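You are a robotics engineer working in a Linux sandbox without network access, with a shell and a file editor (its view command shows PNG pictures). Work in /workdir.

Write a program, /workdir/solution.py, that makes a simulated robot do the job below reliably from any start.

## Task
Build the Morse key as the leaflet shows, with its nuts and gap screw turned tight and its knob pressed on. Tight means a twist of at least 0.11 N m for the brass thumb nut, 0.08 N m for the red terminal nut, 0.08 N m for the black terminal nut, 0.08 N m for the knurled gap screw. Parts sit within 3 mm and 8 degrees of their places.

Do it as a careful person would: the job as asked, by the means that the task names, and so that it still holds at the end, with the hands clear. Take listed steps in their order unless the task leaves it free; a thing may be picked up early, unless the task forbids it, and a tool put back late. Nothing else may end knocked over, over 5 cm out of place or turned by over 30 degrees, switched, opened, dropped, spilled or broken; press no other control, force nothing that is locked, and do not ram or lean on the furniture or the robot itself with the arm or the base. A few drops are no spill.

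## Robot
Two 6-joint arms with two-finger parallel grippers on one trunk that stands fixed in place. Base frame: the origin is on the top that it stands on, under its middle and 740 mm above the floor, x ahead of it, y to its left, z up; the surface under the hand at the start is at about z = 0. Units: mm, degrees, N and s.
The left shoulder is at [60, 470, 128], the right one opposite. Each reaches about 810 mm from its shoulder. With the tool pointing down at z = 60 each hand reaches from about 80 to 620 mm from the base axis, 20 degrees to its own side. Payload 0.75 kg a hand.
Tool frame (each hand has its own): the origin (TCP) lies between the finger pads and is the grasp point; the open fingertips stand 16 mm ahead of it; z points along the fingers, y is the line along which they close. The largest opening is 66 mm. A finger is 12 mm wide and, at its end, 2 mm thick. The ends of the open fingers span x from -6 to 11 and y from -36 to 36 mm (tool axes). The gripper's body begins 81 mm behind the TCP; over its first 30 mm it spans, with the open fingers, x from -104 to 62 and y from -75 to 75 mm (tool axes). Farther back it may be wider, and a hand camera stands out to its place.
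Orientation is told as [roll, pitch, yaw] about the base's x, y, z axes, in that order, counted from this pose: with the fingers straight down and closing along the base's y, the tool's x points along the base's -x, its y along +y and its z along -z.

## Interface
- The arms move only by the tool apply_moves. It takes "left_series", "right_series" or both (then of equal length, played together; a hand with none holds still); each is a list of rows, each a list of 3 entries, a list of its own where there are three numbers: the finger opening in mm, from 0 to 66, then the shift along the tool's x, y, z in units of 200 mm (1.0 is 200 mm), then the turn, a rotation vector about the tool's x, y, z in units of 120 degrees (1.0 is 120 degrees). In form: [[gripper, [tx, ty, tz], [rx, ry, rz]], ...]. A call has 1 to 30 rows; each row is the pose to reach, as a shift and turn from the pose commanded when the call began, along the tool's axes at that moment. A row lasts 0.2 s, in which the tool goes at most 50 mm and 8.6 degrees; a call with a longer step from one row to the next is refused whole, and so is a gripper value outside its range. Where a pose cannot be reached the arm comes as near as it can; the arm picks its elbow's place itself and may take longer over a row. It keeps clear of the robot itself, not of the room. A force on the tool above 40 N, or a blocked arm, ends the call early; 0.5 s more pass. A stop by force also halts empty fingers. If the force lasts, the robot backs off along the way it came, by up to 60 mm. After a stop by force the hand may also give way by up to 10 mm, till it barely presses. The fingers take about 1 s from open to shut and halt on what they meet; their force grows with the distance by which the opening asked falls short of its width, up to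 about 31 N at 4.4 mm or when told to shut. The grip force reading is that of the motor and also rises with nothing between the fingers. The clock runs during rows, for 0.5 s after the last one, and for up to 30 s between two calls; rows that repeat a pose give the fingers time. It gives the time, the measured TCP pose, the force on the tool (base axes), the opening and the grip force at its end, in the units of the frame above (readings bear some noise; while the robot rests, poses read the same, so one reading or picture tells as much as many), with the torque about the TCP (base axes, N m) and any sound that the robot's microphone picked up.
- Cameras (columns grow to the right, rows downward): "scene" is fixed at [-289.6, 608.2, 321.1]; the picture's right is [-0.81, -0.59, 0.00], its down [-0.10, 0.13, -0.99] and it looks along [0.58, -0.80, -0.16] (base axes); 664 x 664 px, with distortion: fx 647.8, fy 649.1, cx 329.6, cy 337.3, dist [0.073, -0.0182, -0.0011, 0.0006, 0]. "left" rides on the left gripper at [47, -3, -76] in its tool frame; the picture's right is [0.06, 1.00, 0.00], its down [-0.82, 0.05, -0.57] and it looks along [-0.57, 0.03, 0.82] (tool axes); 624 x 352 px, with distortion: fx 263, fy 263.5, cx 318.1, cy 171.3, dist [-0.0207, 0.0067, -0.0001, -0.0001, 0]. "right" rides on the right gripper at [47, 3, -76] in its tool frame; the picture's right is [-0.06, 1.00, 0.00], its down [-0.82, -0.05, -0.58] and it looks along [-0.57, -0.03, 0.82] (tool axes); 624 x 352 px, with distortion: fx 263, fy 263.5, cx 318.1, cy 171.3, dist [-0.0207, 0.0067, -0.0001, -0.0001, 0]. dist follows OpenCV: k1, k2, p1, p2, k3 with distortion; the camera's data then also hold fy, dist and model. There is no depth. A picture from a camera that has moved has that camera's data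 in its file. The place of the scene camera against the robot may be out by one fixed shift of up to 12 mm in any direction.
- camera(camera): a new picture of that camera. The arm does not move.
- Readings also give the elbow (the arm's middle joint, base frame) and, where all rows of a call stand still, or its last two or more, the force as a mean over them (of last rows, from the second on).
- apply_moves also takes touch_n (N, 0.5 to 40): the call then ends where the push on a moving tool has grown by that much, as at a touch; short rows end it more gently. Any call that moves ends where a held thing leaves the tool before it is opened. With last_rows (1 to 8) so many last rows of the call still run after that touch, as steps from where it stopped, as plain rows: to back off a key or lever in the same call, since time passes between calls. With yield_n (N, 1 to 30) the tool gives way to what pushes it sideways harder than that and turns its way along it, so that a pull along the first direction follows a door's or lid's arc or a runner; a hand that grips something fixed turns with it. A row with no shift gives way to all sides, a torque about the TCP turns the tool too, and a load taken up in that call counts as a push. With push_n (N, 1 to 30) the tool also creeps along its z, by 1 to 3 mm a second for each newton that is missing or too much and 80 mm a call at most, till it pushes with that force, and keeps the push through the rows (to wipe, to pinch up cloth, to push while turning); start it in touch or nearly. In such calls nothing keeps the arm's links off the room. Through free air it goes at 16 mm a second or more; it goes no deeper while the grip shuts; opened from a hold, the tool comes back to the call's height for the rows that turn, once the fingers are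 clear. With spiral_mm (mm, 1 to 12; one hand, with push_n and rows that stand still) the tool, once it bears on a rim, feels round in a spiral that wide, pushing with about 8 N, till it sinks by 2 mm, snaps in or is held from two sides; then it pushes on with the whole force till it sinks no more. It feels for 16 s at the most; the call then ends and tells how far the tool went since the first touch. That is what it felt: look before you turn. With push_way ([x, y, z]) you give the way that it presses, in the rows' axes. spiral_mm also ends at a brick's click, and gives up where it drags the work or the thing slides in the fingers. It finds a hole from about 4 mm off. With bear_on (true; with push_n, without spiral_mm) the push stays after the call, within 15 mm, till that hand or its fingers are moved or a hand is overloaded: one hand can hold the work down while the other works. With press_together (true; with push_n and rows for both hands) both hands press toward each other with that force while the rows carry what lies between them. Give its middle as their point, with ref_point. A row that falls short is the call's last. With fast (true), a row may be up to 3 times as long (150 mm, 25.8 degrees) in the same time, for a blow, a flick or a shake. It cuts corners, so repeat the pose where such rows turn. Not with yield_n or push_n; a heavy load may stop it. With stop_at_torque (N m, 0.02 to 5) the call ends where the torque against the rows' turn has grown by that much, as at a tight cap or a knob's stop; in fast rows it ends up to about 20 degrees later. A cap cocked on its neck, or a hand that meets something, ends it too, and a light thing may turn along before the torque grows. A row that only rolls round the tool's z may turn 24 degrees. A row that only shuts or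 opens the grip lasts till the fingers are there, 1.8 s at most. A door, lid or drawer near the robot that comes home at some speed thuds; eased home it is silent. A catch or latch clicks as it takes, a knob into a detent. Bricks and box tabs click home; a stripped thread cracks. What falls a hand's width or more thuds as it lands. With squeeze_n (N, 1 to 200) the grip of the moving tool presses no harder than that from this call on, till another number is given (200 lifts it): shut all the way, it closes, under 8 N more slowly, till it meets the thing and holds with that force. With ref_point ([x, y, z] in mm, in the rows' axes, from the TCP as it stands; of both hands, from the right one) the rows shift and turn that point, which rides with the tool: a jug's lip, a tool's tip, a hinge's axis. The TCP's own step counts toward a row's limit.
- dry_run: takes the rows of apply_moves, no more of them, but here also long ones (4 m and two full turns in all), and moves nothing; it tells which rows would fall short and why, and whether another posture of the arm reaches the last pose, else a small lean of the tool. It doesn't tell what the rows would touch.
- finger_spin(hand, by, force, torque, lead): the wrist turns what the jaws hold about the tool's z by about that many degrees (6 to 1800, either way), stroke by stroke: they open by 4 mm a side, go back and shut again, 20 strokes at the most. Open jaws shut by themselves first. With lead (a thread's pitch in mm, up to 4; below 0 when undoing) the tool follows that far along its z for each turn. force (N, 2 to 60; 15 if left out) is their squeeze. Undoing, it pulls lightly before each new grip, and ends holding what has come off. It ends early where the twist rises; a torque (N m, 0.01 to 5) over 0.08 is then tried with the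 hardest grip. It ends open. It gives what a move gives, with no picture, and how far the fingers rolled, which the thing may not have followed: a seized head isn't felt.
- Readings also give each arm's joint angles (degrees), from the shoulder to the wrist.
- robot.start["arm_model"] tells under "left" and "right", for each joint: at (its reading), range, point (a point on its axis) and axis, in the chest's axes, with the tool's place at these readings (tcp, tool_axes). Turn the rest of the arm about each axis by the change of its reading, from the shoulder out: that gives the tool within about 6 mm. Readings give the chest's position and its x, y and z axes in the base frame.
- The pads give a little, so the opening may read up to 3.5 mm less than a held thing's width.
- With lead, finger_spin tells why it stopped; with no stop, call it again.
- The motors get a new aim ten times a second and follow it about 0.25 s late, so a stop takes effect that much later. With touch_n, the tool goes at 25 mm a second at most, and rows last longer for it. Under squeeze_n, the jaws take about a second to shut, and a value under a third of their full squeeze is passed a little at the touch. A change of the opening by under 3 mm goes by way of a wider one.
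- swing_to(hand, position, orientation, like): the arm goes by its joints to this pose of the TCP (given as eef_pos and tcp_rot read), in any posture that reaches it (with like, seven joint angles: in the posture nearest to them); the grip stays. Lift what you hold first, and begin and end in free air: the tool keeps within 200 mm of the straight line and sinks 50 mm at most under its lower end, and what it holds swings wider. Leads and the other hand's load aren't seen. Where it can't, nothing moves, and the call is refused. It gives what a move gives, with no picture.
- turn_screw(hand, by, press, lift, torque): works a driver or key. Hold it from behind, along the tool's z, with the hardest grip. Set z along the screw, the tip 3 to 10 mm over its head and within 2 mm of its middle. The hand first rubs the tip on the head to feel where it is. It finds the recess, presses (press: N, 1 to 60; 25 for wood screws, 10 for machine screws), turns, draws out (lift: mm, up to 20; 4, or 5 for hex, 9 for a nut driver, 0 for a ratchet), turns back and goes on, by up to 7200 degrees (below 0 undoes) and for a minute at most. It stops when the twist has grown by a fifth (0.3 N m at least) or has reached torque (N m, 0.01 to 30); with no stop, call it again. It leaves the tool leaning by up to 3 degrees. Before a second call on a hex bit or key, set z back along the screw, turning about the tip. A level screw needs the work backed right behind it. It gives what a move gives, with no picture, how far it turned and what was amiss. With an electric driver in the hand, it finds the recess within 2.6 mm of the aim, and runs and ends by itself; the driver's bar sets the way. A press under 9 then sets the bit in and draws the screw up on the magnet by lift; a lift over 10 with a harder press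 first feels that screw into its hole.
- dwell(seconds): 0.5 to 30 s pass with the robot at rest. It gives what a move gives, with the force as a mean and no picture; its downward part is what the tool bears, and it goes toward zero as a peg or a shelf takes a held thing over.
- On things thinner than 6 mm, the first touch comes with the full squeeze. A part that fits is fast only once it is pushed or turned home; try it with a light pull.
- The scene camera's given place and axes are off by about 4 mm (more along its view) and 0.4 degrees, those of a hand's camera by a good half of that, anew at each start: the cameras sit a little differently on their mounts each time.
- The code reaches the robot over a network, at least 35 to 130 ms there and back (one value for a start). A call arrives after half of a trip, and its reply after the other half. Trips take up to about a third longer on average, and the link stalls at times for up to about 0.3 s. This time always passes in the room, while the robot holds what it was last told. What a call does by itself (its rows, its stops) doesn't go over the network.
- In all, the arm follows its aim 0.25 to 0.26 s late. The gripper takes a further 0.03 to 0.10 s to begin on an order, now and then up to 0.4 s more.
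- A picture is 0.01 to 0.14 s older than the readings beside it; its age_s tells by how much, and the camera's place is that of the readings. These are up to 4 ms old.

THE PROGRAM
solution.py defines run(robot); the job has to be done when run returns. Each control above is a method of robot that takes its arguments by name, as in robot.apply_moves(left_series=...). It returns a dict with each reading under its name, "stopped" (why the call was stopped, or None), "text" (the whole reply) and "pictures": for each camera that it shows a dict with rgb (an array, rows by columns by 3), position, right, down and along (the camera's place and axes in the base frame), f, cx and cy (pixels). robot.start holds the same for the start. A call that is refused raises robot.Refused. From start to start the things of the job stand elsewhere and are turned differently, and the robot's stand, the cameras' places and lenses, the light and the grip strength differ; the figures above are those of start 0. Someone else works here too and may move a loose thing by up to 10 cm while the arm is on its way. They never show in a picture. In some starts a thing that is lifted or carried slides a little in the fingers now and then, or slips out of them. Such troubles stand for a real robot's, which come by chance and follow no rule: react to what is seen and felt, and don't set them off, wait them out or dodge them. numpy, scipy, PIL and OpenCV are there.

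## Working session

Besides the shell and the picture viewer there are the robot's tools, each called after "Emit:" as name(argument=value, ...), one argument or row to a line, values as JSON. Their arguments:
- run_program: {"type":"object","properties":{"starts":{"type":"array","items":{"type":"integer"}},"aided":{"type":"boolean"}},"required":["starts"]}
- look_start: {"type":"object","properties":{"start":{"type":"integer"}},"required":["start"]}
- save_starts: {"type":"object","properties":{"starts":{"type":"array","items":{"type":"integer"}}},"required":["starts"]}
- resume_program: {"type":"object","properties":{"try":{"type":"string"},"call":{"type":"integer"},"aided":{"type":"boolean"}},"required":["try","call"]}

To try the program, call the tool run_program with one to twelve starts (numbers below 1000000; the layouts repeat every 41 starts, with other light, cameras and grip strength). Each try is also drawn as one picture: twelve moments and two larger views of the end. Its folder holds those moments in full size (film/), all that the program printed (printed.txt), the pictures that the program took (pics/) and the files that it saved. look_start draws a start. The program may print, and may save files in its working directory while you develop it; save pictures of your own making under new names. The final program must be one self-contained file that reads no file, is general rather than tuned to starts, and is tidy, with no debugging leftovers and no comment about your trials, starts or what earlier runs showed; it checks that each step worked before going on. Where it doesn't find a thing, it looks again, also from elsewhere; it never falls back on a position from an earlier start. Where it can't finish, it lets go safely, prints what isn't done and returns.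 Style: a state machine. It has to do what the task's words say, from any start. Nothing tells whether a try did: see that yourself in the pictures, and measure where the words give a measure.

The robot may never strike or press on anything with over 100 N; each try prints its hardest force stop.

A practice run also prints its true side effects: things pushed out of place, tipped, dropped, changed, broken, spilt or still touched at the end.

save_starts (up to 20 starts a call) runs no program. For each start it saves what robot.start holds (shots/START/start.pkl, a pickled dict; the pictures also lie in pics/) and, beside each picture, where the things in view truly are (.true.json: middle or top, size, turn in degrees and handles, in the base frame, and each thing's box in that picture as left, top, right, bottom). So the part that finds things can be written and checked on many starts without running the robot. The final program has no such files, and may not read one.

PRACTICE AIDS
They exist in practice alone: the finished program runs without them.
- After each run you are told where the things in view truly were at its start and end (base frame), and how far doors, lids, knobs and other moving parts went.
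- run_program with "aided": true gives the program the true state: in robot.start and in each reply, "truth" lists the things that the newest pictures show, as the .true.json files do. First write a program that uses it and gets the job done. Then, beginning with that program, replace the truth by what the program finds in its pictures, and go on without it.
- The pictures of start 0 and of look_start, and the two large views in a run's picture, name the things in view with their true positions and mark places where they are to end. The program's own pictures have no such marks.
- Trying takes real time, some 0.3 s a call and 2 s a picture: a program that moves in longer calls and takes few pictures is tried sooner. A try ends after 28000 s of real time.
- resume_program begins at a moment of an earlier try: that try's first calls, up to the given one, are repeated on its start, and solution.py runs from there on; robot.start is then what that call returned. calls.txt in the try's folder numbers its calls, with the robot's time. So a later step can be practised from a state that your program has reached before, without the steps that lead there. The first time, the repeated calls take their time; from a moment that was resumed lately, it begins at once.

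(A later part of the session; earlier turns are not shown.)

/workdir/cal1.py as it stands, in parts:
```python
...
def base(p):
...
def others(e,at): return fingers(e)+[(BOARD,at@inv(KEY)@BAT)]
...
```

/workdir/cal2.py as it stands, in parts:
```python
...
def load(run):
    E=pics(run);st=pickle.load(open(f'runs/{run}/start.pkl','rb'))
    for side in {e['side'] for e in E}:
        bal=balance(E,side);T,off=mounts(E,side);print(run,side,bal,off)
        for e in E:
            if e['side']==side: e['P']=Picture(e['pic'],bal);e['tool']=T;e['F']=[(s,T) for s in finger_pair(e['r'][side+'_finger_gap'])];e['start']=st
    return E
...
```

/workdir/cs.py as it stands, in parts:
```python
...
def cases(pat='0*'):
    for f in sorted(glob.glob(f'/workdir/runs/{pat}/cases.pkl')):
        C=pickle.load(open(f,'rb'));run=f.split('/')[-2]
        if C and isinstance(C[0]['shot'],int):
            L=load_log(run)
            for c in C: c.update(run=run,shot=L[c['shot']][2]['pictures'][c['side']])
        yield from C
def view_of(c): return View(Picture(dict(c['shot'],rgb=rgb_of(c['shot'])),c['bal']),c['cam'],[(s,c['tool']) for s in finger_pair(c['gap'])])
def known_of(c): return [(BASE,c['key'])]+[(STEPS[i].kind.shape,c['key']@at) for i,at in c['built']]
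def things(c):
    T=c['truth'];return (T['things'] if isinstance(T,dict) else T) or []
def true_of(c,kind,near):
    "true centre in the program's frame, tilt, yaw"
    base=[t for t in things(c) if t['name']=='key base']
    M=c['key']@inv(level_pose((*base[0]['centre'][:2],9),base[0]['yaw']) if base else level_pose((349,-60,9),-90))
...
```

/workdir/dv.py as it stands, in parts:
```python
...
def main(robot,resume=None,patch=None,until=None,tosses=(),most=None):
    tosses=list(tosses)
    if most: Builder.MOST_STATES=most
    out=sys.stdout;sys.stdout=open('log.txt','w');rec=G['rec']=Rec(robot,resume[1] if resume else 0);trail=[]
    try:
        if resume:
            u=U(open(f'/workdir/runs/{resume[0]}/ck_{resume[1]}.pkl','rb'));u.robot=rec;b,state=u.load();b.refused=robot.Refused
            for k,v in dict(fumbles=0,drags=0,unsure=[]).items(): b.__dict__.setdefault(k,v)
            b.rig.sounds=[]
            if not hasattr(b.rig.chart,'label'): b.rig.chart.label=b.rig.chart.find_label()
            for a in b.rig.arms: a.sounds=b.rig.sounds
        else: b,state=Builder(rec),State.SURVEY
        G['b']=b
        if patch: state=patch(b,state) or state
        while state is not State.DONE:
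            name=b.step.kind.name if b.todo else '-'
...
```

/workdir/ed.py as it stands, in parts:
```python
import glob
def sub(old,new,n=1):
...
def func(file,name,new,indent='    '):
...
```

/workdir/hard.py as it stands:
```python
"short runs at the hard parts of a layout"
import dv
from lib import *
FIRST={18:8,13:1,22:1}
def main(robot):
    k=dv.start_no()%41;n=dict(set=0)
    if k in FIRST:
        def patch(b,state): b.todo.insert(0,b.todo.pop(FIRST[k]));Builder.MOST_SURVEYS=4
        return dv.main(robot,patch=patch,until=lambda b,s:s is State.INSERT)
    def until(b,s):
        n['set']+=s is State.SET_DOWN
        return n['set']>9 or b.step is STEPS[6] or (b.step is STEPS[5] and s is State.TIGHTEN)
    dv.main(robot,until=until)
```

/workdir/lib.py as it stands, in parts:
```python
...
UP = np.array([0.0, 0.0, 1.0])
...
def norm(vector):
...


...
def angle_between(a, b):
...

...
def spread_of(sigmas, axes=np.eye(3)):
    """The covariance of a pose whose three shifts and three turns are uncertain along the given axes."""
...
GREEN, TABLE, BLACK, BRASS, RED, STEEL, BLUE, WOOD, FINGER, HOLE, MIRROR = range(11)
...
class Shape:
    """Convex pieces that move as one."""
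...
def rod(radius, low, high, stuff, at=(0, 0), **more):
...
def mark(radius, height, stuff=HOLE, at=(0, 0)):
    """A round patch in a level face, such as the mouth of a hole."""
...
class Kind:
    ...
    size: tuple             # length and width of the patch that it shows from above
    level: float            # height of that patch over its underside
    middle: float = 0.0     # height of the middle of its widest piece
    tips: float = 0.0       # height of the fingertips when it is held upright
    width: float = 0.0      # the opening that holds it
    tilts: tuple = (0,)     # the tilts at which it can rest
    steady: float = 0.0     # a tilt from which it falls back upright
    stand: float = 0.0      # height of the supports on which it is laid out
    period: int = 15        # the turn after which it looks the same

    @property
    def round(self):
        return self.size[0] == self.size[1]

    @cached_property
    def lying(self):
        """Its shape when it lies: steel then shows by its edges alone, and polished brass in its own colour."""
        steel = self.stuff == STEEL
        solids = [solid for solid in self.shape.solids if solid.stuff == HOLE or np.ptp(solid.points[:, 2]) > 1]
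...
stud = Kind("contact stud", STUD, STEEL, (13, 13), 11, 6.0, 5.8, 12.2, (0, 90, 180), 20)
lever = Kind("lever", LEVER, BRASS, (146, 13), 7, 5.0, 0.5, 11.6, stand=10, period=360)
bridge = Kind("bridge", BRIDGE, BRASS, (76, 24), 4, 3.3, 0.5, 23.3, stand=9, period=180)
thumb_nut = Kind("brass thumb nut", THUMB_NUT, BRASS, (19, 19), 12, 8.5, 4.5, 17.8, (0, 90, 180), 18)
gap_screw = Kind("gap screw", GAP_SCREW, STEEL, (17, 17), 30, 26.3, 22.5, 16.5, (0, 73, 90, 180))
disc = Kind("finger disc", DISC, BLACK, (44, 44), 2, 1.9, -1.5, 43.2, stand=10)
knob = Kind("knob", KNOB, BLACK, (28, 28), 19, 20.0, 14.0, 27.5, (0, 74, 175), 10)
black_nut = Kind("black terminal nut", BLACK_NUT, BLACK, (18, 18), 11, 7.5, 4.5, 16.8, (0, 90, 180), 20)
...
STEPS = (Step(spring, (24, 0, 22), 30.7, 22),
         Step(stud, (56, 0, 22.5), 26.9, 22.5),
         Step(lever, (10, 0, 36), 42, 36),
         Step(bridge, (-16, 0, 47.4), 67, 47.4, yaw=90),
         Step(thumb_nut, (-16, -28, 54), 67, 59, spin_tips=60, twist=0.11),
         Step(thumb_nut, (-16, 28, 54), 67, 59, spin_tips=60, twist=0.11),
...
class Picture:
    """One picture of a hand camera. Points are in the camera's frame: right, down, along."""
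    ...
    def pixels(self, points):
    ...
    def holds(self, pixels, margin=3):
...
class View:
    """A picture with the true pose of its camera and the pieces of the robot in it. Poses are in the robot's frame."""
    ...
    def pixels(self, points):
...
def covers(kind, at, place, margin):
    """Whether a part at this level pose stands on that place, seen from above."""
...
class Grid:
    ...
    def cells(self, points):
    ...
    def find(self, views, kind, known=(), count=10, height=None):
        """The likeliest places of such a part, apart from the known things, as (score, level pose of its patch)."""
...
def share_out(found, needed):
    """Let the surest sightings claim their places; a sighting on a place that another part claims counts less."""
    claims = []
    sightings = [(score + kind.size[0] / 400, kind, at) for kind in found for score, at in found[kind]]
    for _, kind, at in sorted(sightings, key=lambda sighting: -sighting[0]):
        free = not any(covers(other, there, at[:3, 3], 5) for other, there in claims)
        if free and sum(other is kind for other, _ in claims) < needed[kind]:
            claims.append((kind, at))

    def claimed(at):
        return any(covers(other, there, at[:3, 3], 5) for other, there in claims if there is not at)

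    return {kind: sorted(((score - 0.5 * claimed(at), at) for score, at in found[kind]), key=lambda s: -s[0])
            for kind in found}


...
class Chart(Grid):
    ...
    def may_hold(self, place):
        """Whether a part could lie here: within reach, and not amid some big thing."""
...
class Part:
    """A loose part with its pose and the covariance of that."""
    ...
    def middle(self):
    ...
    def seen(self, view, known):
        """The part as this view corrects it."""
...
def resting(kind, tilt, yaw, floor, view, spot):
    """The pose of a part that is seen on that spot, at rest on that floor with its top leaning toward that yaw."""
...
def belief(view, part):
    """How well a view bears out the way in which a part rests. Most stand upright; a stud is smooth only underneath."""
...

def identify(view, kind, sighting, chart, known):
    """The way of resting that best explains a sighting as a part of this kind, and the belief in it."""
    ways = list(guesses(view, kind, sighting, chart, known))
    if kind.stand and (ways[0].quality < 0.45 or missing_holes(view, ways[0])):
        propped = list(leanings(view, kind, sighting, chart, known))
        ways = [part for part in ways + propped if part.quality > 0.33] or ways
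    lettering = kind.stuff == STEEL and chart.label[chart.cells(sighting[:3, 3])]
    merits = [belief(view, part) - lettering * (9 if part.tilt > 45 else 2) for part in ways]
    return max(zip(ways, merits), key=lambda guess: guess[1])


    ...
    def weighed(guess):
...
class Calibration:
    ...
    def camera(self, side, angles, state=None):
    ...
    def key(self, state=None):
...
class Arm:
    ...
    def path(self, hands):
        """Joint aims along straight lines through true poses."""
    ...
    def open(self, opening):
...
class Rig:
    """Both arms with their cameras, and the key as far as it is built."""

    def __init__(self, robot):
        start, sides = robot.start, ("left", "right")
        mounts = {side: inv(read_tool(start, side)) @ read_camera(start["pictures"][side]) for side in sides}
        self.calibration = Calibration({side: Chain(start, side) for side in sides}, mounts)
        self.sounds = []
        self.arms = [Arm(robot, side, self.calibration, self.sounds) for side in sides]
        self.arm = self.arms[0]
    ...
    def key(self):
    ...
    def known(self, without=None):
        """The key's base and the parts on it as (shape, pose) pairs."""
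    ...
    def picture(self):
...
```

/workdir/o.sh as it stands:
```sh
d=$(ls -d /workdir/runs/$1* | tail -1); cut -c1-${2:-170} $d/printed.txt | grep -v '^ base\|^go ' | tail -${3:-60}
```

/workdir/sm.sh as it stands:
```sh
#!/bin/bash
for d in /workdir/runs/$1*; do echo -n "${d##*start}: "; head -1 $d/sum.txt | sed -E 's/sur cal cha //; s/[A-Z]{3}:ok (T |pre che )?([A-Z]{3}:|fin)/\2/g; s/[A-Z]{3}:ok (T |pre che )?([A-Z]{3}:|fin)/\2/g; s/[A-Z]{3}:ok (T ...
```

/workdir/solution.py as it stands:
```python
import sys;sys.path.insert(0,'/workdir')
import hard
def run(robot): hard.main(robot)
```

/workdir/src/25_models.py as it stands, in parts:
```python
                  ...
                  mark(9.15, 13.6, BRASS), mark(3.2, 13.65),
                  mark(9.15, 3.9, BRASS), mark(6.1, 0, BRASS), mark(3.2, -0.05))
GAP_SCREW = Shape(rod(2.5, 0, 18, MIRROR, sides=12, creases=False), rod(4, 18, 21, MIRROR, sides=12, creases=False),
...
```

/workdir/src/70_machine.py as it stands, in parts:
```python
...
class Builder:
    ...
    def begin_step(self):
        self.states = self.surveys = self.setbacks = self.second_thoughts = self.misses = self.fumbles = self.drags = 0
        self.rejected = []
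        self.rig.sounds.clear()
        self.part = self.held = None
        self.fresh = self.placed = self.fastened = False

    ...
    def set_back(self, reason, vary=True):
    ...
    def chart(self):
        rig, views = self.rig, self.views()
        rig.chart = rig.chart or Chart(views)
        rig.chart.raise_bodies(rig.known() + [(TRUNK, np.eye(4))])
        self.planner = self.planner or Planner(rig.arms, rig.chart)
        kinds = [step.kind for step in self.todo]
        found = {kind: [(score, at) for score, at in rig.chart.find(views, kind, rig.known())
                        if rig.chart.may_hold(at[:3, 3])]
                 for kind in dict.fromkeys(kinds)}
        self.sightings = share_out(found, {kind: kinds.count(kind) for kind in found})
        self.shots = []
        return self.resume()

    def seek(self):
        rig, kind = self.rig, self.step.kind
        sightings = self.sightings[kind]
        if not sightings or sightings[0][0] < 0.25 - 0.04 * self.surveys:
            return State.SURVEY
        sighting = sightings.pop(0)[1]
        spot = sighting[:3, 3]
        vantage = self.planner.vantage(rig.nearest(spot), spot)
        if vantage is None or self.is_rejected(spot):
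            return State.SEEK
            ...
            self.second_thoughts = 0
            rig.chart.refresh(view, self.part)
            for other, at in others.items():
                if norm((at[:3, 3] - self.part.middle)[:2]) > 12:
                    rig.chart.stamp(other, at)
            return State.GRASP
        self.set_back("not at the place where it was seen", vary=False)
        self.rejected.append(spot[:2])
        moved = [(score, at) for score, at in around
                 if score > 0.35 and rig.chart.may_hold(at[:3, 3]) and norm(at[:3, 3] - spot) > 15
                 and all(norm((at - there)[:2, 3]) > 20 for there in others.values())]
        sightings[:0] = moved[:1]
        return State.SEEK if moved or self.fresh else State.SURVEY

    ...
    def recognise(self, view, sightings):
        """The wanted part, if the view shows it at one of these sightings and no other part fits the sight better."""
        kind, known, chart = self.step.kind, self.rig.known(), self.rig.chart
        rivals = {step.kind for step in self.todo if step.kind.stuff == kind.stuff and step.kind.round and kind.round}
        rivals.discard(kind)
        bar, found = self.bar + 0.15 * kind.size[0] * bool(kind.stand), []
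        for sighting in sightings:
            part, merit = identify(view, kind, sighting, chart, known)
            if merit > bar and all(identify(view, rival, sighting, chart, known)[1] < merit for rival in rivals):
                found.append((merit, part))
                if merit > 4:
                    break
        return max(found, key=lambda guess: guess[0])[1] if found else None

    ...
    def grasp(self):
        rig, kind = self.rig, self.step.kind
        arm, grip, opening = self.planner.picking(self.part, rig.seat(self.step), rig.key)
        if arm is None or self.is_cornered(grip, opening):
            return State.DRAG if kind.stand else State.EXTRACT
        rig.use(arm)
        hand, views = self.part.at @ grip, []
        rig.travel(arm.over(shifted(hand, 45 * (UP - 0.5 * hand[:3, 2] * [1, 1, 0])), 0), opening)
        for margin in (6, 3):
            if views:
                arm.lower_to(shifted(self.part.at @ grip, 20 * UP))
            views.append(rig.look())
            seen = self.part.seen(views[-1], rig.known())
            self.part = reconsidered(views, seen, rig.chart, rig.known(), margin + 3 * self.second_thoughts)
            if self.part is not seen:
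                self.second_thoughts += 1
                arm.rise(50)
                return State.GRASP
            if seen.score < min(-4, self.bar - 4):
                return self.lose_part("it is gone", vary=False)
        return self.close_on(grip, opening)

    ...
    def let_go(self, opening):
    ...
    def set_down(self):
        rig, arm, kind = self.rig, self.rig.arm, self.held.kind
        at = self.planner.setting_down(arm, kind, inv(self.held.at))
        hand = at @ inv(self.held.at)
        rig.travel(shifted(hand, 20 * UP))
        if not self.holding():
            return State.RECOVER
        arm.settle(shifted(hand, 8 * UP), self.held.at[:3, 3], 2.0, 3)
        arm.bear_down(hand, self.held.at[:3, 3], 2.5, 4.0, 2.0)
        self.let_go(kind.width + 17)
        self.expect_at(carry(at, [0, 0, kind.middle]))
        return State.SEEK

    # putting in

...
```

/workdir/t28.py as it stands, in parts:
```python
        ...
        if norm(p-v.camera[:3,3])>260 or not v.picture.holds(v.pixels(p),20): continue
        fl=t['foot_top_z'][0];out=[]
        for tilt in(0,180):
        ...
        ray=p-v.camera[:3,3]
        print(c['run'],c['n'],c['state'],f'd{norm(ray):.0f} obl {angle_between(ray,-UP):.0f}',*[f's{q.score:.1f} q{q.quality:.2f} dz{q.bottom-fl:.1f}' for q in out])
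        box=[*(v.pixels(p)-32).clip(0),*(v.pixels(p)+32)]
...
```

```bash
cd /workdir; cat > t33.py <<'E'
"thumb nut: upright against overturned, variants"
from cs import *
def shape(end):
    return Shape(rod(6.1,0,3.9,MIRROR,creases=False),rod(9.15,3.9,13.6,MIRROR,creases=False),mark(9.15,13.6,BRASS),mark(3.2,13.65),mark(9.15,3.9,BRASS),mark(6.1,0,end),mark(3.2,-.05))
K=[replace(thumb_nut,shape=shape(e)) for e in(BRASS,MIRROR)]
D=[]
for c in pickle.load(open('runs/031_start125/cases.pkl','rb')):
    if c['n'] in(447,449,451):
        im=cv2.imread(f'runs/031_start125/v{c["n"]:04d}.jpg');m=np.uint8((im[...,0].astype(int)-im[...,1]>25)&(im[...,2]>90));im=cv2.inpaint(im,cv2.dilate(m,np.ones((2,2))),2,0)
        shot=c['shot'] if isinstance(c['shot'],dict) else dict(f=263,fy=263.5,cx=318.1,cy=171.3)
        pic=Picture(dict(shot,rgb=cv2.resize(im[...,::-1],None,fx=.5,fy=.5,interpolation=cv2.INTER_AREA)));pic.rgb=np.float32(cv2.resize(im[...,::-1],None,fx=.5,fy=.5,interpolation=cv2.INTER_AREA))
        D.append((c,View(pic,c['cam'],[]),np.array([292.1,70.4,15.5]),9,'OVER'))
for c in cases('049*'):
    if STEPS[c['step']].kind is not thumb_nut or c['held'] or not c['fits'] and c['state']!='SEEK': continue
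    for t in [t for t in things(c) if 'thumb' in t['name'] and t['tilt']<10 and t['centre'][2]<20]:
        v=view_of(c);p=true_of(c,thumb_nut,np.array(t['centre']))[0]
        if norm(p-v.camera[:3,3])<260 and v.picture.holds(v.pixels(p),20): D.append((c,v,p,t['foot_top_z'][0],'up'))
for c,v,p,fl,tag in D:
    s=[Part(k,resting(k,tilt,0,fl,v,p+UP*5),spread_of([2,2,1,1,1,.1])).seen(v,known_of(c)).score for k,tilt in((K[0],0),(K[0],180),(K[1],180))]
    ray=p-v.camera[:3,3];print(tag,c['n'],c['state'],f'obl {angle_between(ray,-UP):.0f}',f'{s[0]:.0f} | {s[1]-s[0]:.0f} {s[2]-s[0]:.0f}')
E
export OMP_NUM_THREADS=1 OPENBLAS_NUM_THREADS=1; python3 t33.py 2>&1 | tail -40
```

```text
OVER 447 SEEK obl 19 9 | 1 8
OVER 449 GRASP obl 6 17 | 7 8
OVER 451 GRASP obl 3 12 | 10 11
up 219 SEEK obl 21 15 | -10 -7
up 221 GRASP obl 23 19 | -19 -18
up 223 GRASP obl 26 21 | -24 -22
up 534 SEEK obl 20 16 | -1 -3
up 536 GRASP obl 6 17 | 4 1
up 538 GRASP obl 2 21 | -0 -3
up 586 SEEK obl 20 16 | -1 -2
up 588 GRASP obl 5 18 | 3 1
up 590 GRASP obl 2 19 | 0 -3
up 637 SEEK obl 20 16 | -1 -3
up 639 GRASP obl 6 15 | 0 -3
up 641 GRASP obl 2 6 | 2 -1
up 690 SEEK obl 20 16 | -0 -2
up 692 GRASP obl 6 18 | 4 1
up 694 GRASP obl 2 21 | 3 -1
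up 221 SEEK obl 19 16 | -2 -4
up 223 GRASP obl 22 18 | -20 -7
up 225 GRASP obl 25 19 | -11 -9
up 414 SEEK obl 18 18 | -1 -4
up 418 GRASP obl 15 17 | -7 -9
up 420 GRASP obl 18 20 | -18 -20
up 249 SEEK obl 20 16 | -7 -8
up 251 GRASP obl 22 13 | -14 -13
up 254 GRASP obl 45 15 | -15 -10
up 256 GRASP obl 50 19 | -18 -11
up 259 GRASP obl 22 14 | -15 -14
up 261 GRASP obl 25 16 | -19 -18
up 505 SEEK obl 19 19 | -3 -5
up 509 GRASP obl 14 20 | -8 -8
up 511 GRASP obl 18 21 | -20 -19
```

```bash
cd /workdir; python3 - <<'E'
from ed import *
sub("mark(6.1, 0, BRASS), mark(3.2, -0.05))","mark(6.1, 0, MIRROR), mark(3.2, -0.05))")
# the bar of each kind
sub('''    period: int = 15        # the turn after which it looks the same
''','''    period: int = 15        # the turn after which it looks the same
    clarity: float = 0.0    # how much more belief than others it earns when it is in view
''')
sub("0.5, 11.6, stand=10, period=360)","0.5, 11.6, stand=10, period=360, clarity=22)")
sub("0.5, 23.3, stand=9, period=180)","0.5, 23.3, stand=9, period=180, clarity=11)")
sub("-1.5, 43.2, stand=10)","-1.5, 43.2, stand=10, clarity=6.5)")
sub("(0, 74, 175), 10)","(0, 74, 175), 10, clarity=-4)")
sub("bar, found = self.bar + 0.15 * kind.size[0] * bool(kind.stand), []","bar, found = self.bar + kind.clarity, []")
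sub("            if seen.score < min(-4, self.bar - 4):","            if seen.score < min(-4, self.bar - 4) and (seen.quality < 0.14 or not kind.round):")
# claims and glints
sub("return {kind: sorted(((score - 0.5 * claimed(at), at) for score, at in found[kind]), key=lambda s: -s[0])",
    "return {kind: sorted(((score * (0.45 if claimed(at) else 1), at) for score, at in found[kind]), key=lambda s: -s[0])")
sub('''        found = {kind: [(score, at) for score, at in rig.chart.find(views, kind, rig.known())
                        if rig.chart.may_hold(at[:3, 3])]
                 for kind in dict.fromkeys(kinds)}
''','''        found = {kind: self.weighed(kind, rig.chart.find(views, kind, rig.known(), 14)) for kind in dict.fromkeys(kinds)}
''')
sub('''    def seek(self):
''','''    def weighed(self, kind, sightings):
        """The sightings where a part may be. The label and the glints on the base look like steel, and count less."""
        chart, result = self.rig.chart, []
        for score, at in sightings:
            glints = chart.label[chart.cells(at[:3, 3])] or covers(plate, self.rig.key, at[:3, 3], 12)
            if chart.may_hold(at[:3, 3]):
                result.append((score * (0.6 if glints and kind.stuff == STEEL else 1), at))
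        return result

    def seek(self):
''')
sub('''        moved = [(score, at) for score, at in around
                 if score > 0.35 and rig.chart.may_hold(at[:3, 3]) and norm(at[:3, 3] - spot) > 15
                 and all(norm((at - there)[:2, 3]) > 20 for there in others.values())]
''','''        moved = [(score, at) for score, at in self.weighed(kind, around)
                 if score > 0.35 and norm(at[:3, 3] - spot) > 15
                 and all(norm((at - there)[:2, 3]) > 20 for there in others.values())]
''')
sub('''    merits = [belief(view, part) - lettering * (9 if part.tilt > 45 else 2) for part in ways]
''','''    merits = [belief(view, part) - lettering * (9 if part.tilt > 45 else 2) - 10 * is_sunk(part, known[0][1])
              for part in ways]
''')
sub('''def identify(view, kind''','''def is_sunk(part, key):
    """Whether a part at this pose would be inside the key's base."""
    return covers(plate, key, part.middle, 2) and part.middle[2] < key[2, 3] + 17


def identify(view, kind''')
# a loop breaker
sub('''        self.let_go(kind.width + 17)
''','''        self.let_go(kind.width + 17)
        self.set_downs += 1
        if self.set_downs > 3:
            self.set_back("it has been set down again and again")
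''')
sub('''        self.states = self.surveys = self.setbacks = self.second_thoughts = self.misses = self.fumbles = self.drags = 0
''','''        self.states = self.surveys = self.setbacks = self.second_thoughts = 0
        self.misses = self.fumbles = self.drags = self.set_downs = 0
''')
sub("dict(fumbles=0,drags=0,unsure=[])","dict(fumbles=0,drags=0,unsure=[],set_downs=0)")
E
python3 build.py; grep -n "setbacks" src/70_machine.py; awk 'length>120' src/*.py; cat build.py; sed -n 150,200p dv.py | cut -c1-260
```

```text
42:        self.states = self.surveys = self.setbacks = self.second_thoughts = 0
69:        self.setbacks += 1
450:            if step.spin_tips and not absent and miss[2] > 3.2 and self.setbacks < 3:
        found = {kind: self.weighed(kind, rig.chart.find(views, kind, rig.known(), 14)) for kind in dict.fromkeys(kinds)}
import glob,sys
def text(upto='99'): return ''.join(open(f).read() for f in sorted(glob.glob('/workdir/src/*.py')) if f.split('/')[-1][:2]<=upto)
if __name__=='__main__':
    open('/workdir/lib.py','w').write(text())
    if 'final' in sys.argv: open('/workdir/solution.py','w').write(text())
            if state is State.SURVEY or state is State.CHART: pass
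            G['state']=state.name
            if state is State.INSERT and STEPS.index(b.step) in tosses:
                tosses.remove(STEPS.index(b.step))
                try: state=toss(b)
                except (Halted,b.refused): state=State.RECOVER
                continue
            state=b.advance(state)
            if state is State.SEEK and trail[-1]=='cha ': log('  sightings',{k.name[:9]:[(round(s,2),*a[:2,3].astype(int).tolist()) for s,a in v[:2]] for k,v in b.sightings.items()})
            if until and until(b,state): break
    except Exception: traceback.print_exc(file=sys.stdout);traceback.print_exc(file=out)
    finally:
        flush();sys.stdout=out
        for _,_,r in rec.log[1:]: r.pop('truth',None) if 'pictures' not in r else None
        rec.save();pickle.dump(G.get('cases',[]),open('cases.pkl','wb'));txt=''.join(trail).replace('see gra ins che ','ok ').replace('tig che ','T ')+f' t={now():.0f} cpu={time.process_time():.0f} left {len(b.todo)}'
        open('sum.txt','w').write(txt+'\n  '+' | '.join(G.get('sb',[]))+'\n');print(f'left {len(b.todo)}')
class PP(P):
    def persistent_id(s,o):
        if isinstance(o,Rec): return 'robot'
        if isinstance(o,Step): return ('step',STEPS.index(o))
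        if isinstance(o,Kind): return next((('kind',k) for k,v in vars(lib).items() if v is o),None)
def persistent_load(s,i): return s.robot if i=='robot' else STEPS[i[1]] if i[0]=='step' else getattr(lib,i[1])
U.persistent_load=persistent_load
def save(b,state,n):
    ch=b.rig.chart;PP(open(f'ck_{n}.pkl','wb')).dump((b,state))
def probe(tag):
    "a picture only for its truth"
    b=G['b']
    if not G.get('probe') or G.get('state')!='INSERT' or STEPS.index(b.step) not in G['probe'] or b.held is None: return
    arm=b.rig.arm;arm.snap();T={t['name']:t for t in final(G['rec'])};base=T.get('key base')
    if not base: return
    M=inv(level_pose((*base['centre'][:2],9),base['yaw']));me=inv(b.rig.key)@arm.hand@b.held.at
    out=[f"{n[-6:]} {carry(M,t['centre'])} tilt {t['tilt']} z {t['foot_top_z']}" for n,t in T.items() if n=='key lever' or any(k in n and K is b.step.kind for k,K in KN.items()) and norm(np.array(t['centre'][:2])-b.rig.seat(b.step)[:2,3])<20]
    log(f'    TRUE {tag}',' | '.join(out),'| me',carry(me,[0,0,np.ptp(b.step.kind.shape.points[:,2])/2]),'tip',me[:3,3],'seat',(inv(b.rig.key)@b.rig.seat(b.step))[:2,3])
for nm in('settle','bear_down','stir'):
    @hook(Arm,nm)
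    def _(old,s,*a,nm=nm): old(s,*a);probe(nm)
```

```bash
cd /workdir; python3 - <<'E'
from ed import *
sub("self.states = self.surveys = self.setbacks = self.second_thoughts = 0","self.states = self.surveys = self.second_thoughts = self.retightenings = 0")
sub("        self.setbacks += 1\n","")
sub('''miss[2] > 3.2 and self.setbacks < 3:
                self.set_back("it isn't all the way down")
''','''miss[2] > 3.2 and self.retightenings < 3:
                self.set_back("it isn't all the way down")
                self.retightenings += 1
''')
sub('''        found = {kind: self.weighed(kind, rig.chart.find(views, kind, rig.known(), 14)) for kind in dict.fromkeys(kinds)}
''','''        found = {kind: self.weighed(kind, rig.chart.find(views, kind, rig.known(), count=14))
                 for kind in dict.fromkeys(kinds)}
''')
sub("unsure=[],set_downs=0)","unsure=[],set_downs=0,retightenings=0)")
import glob,collections,os
R=collections.defaultdict(list)
for d in sorted(glob.glob('runs/0[34]*')):
    r=d.split('/')[1];n=int(r[:3]);s=int(r.split('start')[1].split('_')[0])
    if n<36 or n==49: continue
    if os.path.exists(d+'/sum.txt'):
        t=open(d+'/sum.txt').readline();full=t.startswith('sur');ok='left 0' in t
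        if not full and not os.path.exists(d+'/ck_44.pkl') and not os.path.exists(d+'/v0033.jpg'): continue
    else: ok='is built' in open(d+'/printed.txt').read()
    R[s%41].append(f'{n}{"+" if ok else "-"}')
for k in range(41): print(k,*R[k],end=' | ')
E
python3 build.py
```

```text
0 38+ | 1 38- | 2 43+ | 3 38+ | 4 43+ | 5 43+ | 6 42+ | 7 43+ | 8 43+ | 9 43+ | 10 43+ | 11 43+ | 12 42+ 48+ | 13 38+ 48+ | 14 38+ 48- | 15 42+ 48+ | 16 42+ 48+ | 17 42+ 48+ | 18 38- 48- | 19 42+ 48+ | 20 42+ 46+ 47+ 48+ | 21 42+ 48+ | 22 42+ 48+ | 23 42+ 47+ 48+ | 24 43+ | 25 43+ | 26 38+ | 27 46+ | 28 46+ | 29 46+ | 30 47+ | 31 47+ | 32 47+ | 33 47+ | 34 47+ | 35 47+ | 36 47+ | 37 38+ | 38 47+ | 39 47+ | 40 47+ | 
```

```bash
cd /workdir; printf "import sys;sys.path.insert(0,'/workdir')\nimport dv\ndef run(robot): dv.main(robot)\n" > solution.py; python3 -c "import lib"; df -h /workdir | tail -1
```

```text
/dev/vda        252G   20G   62G  25% /
```

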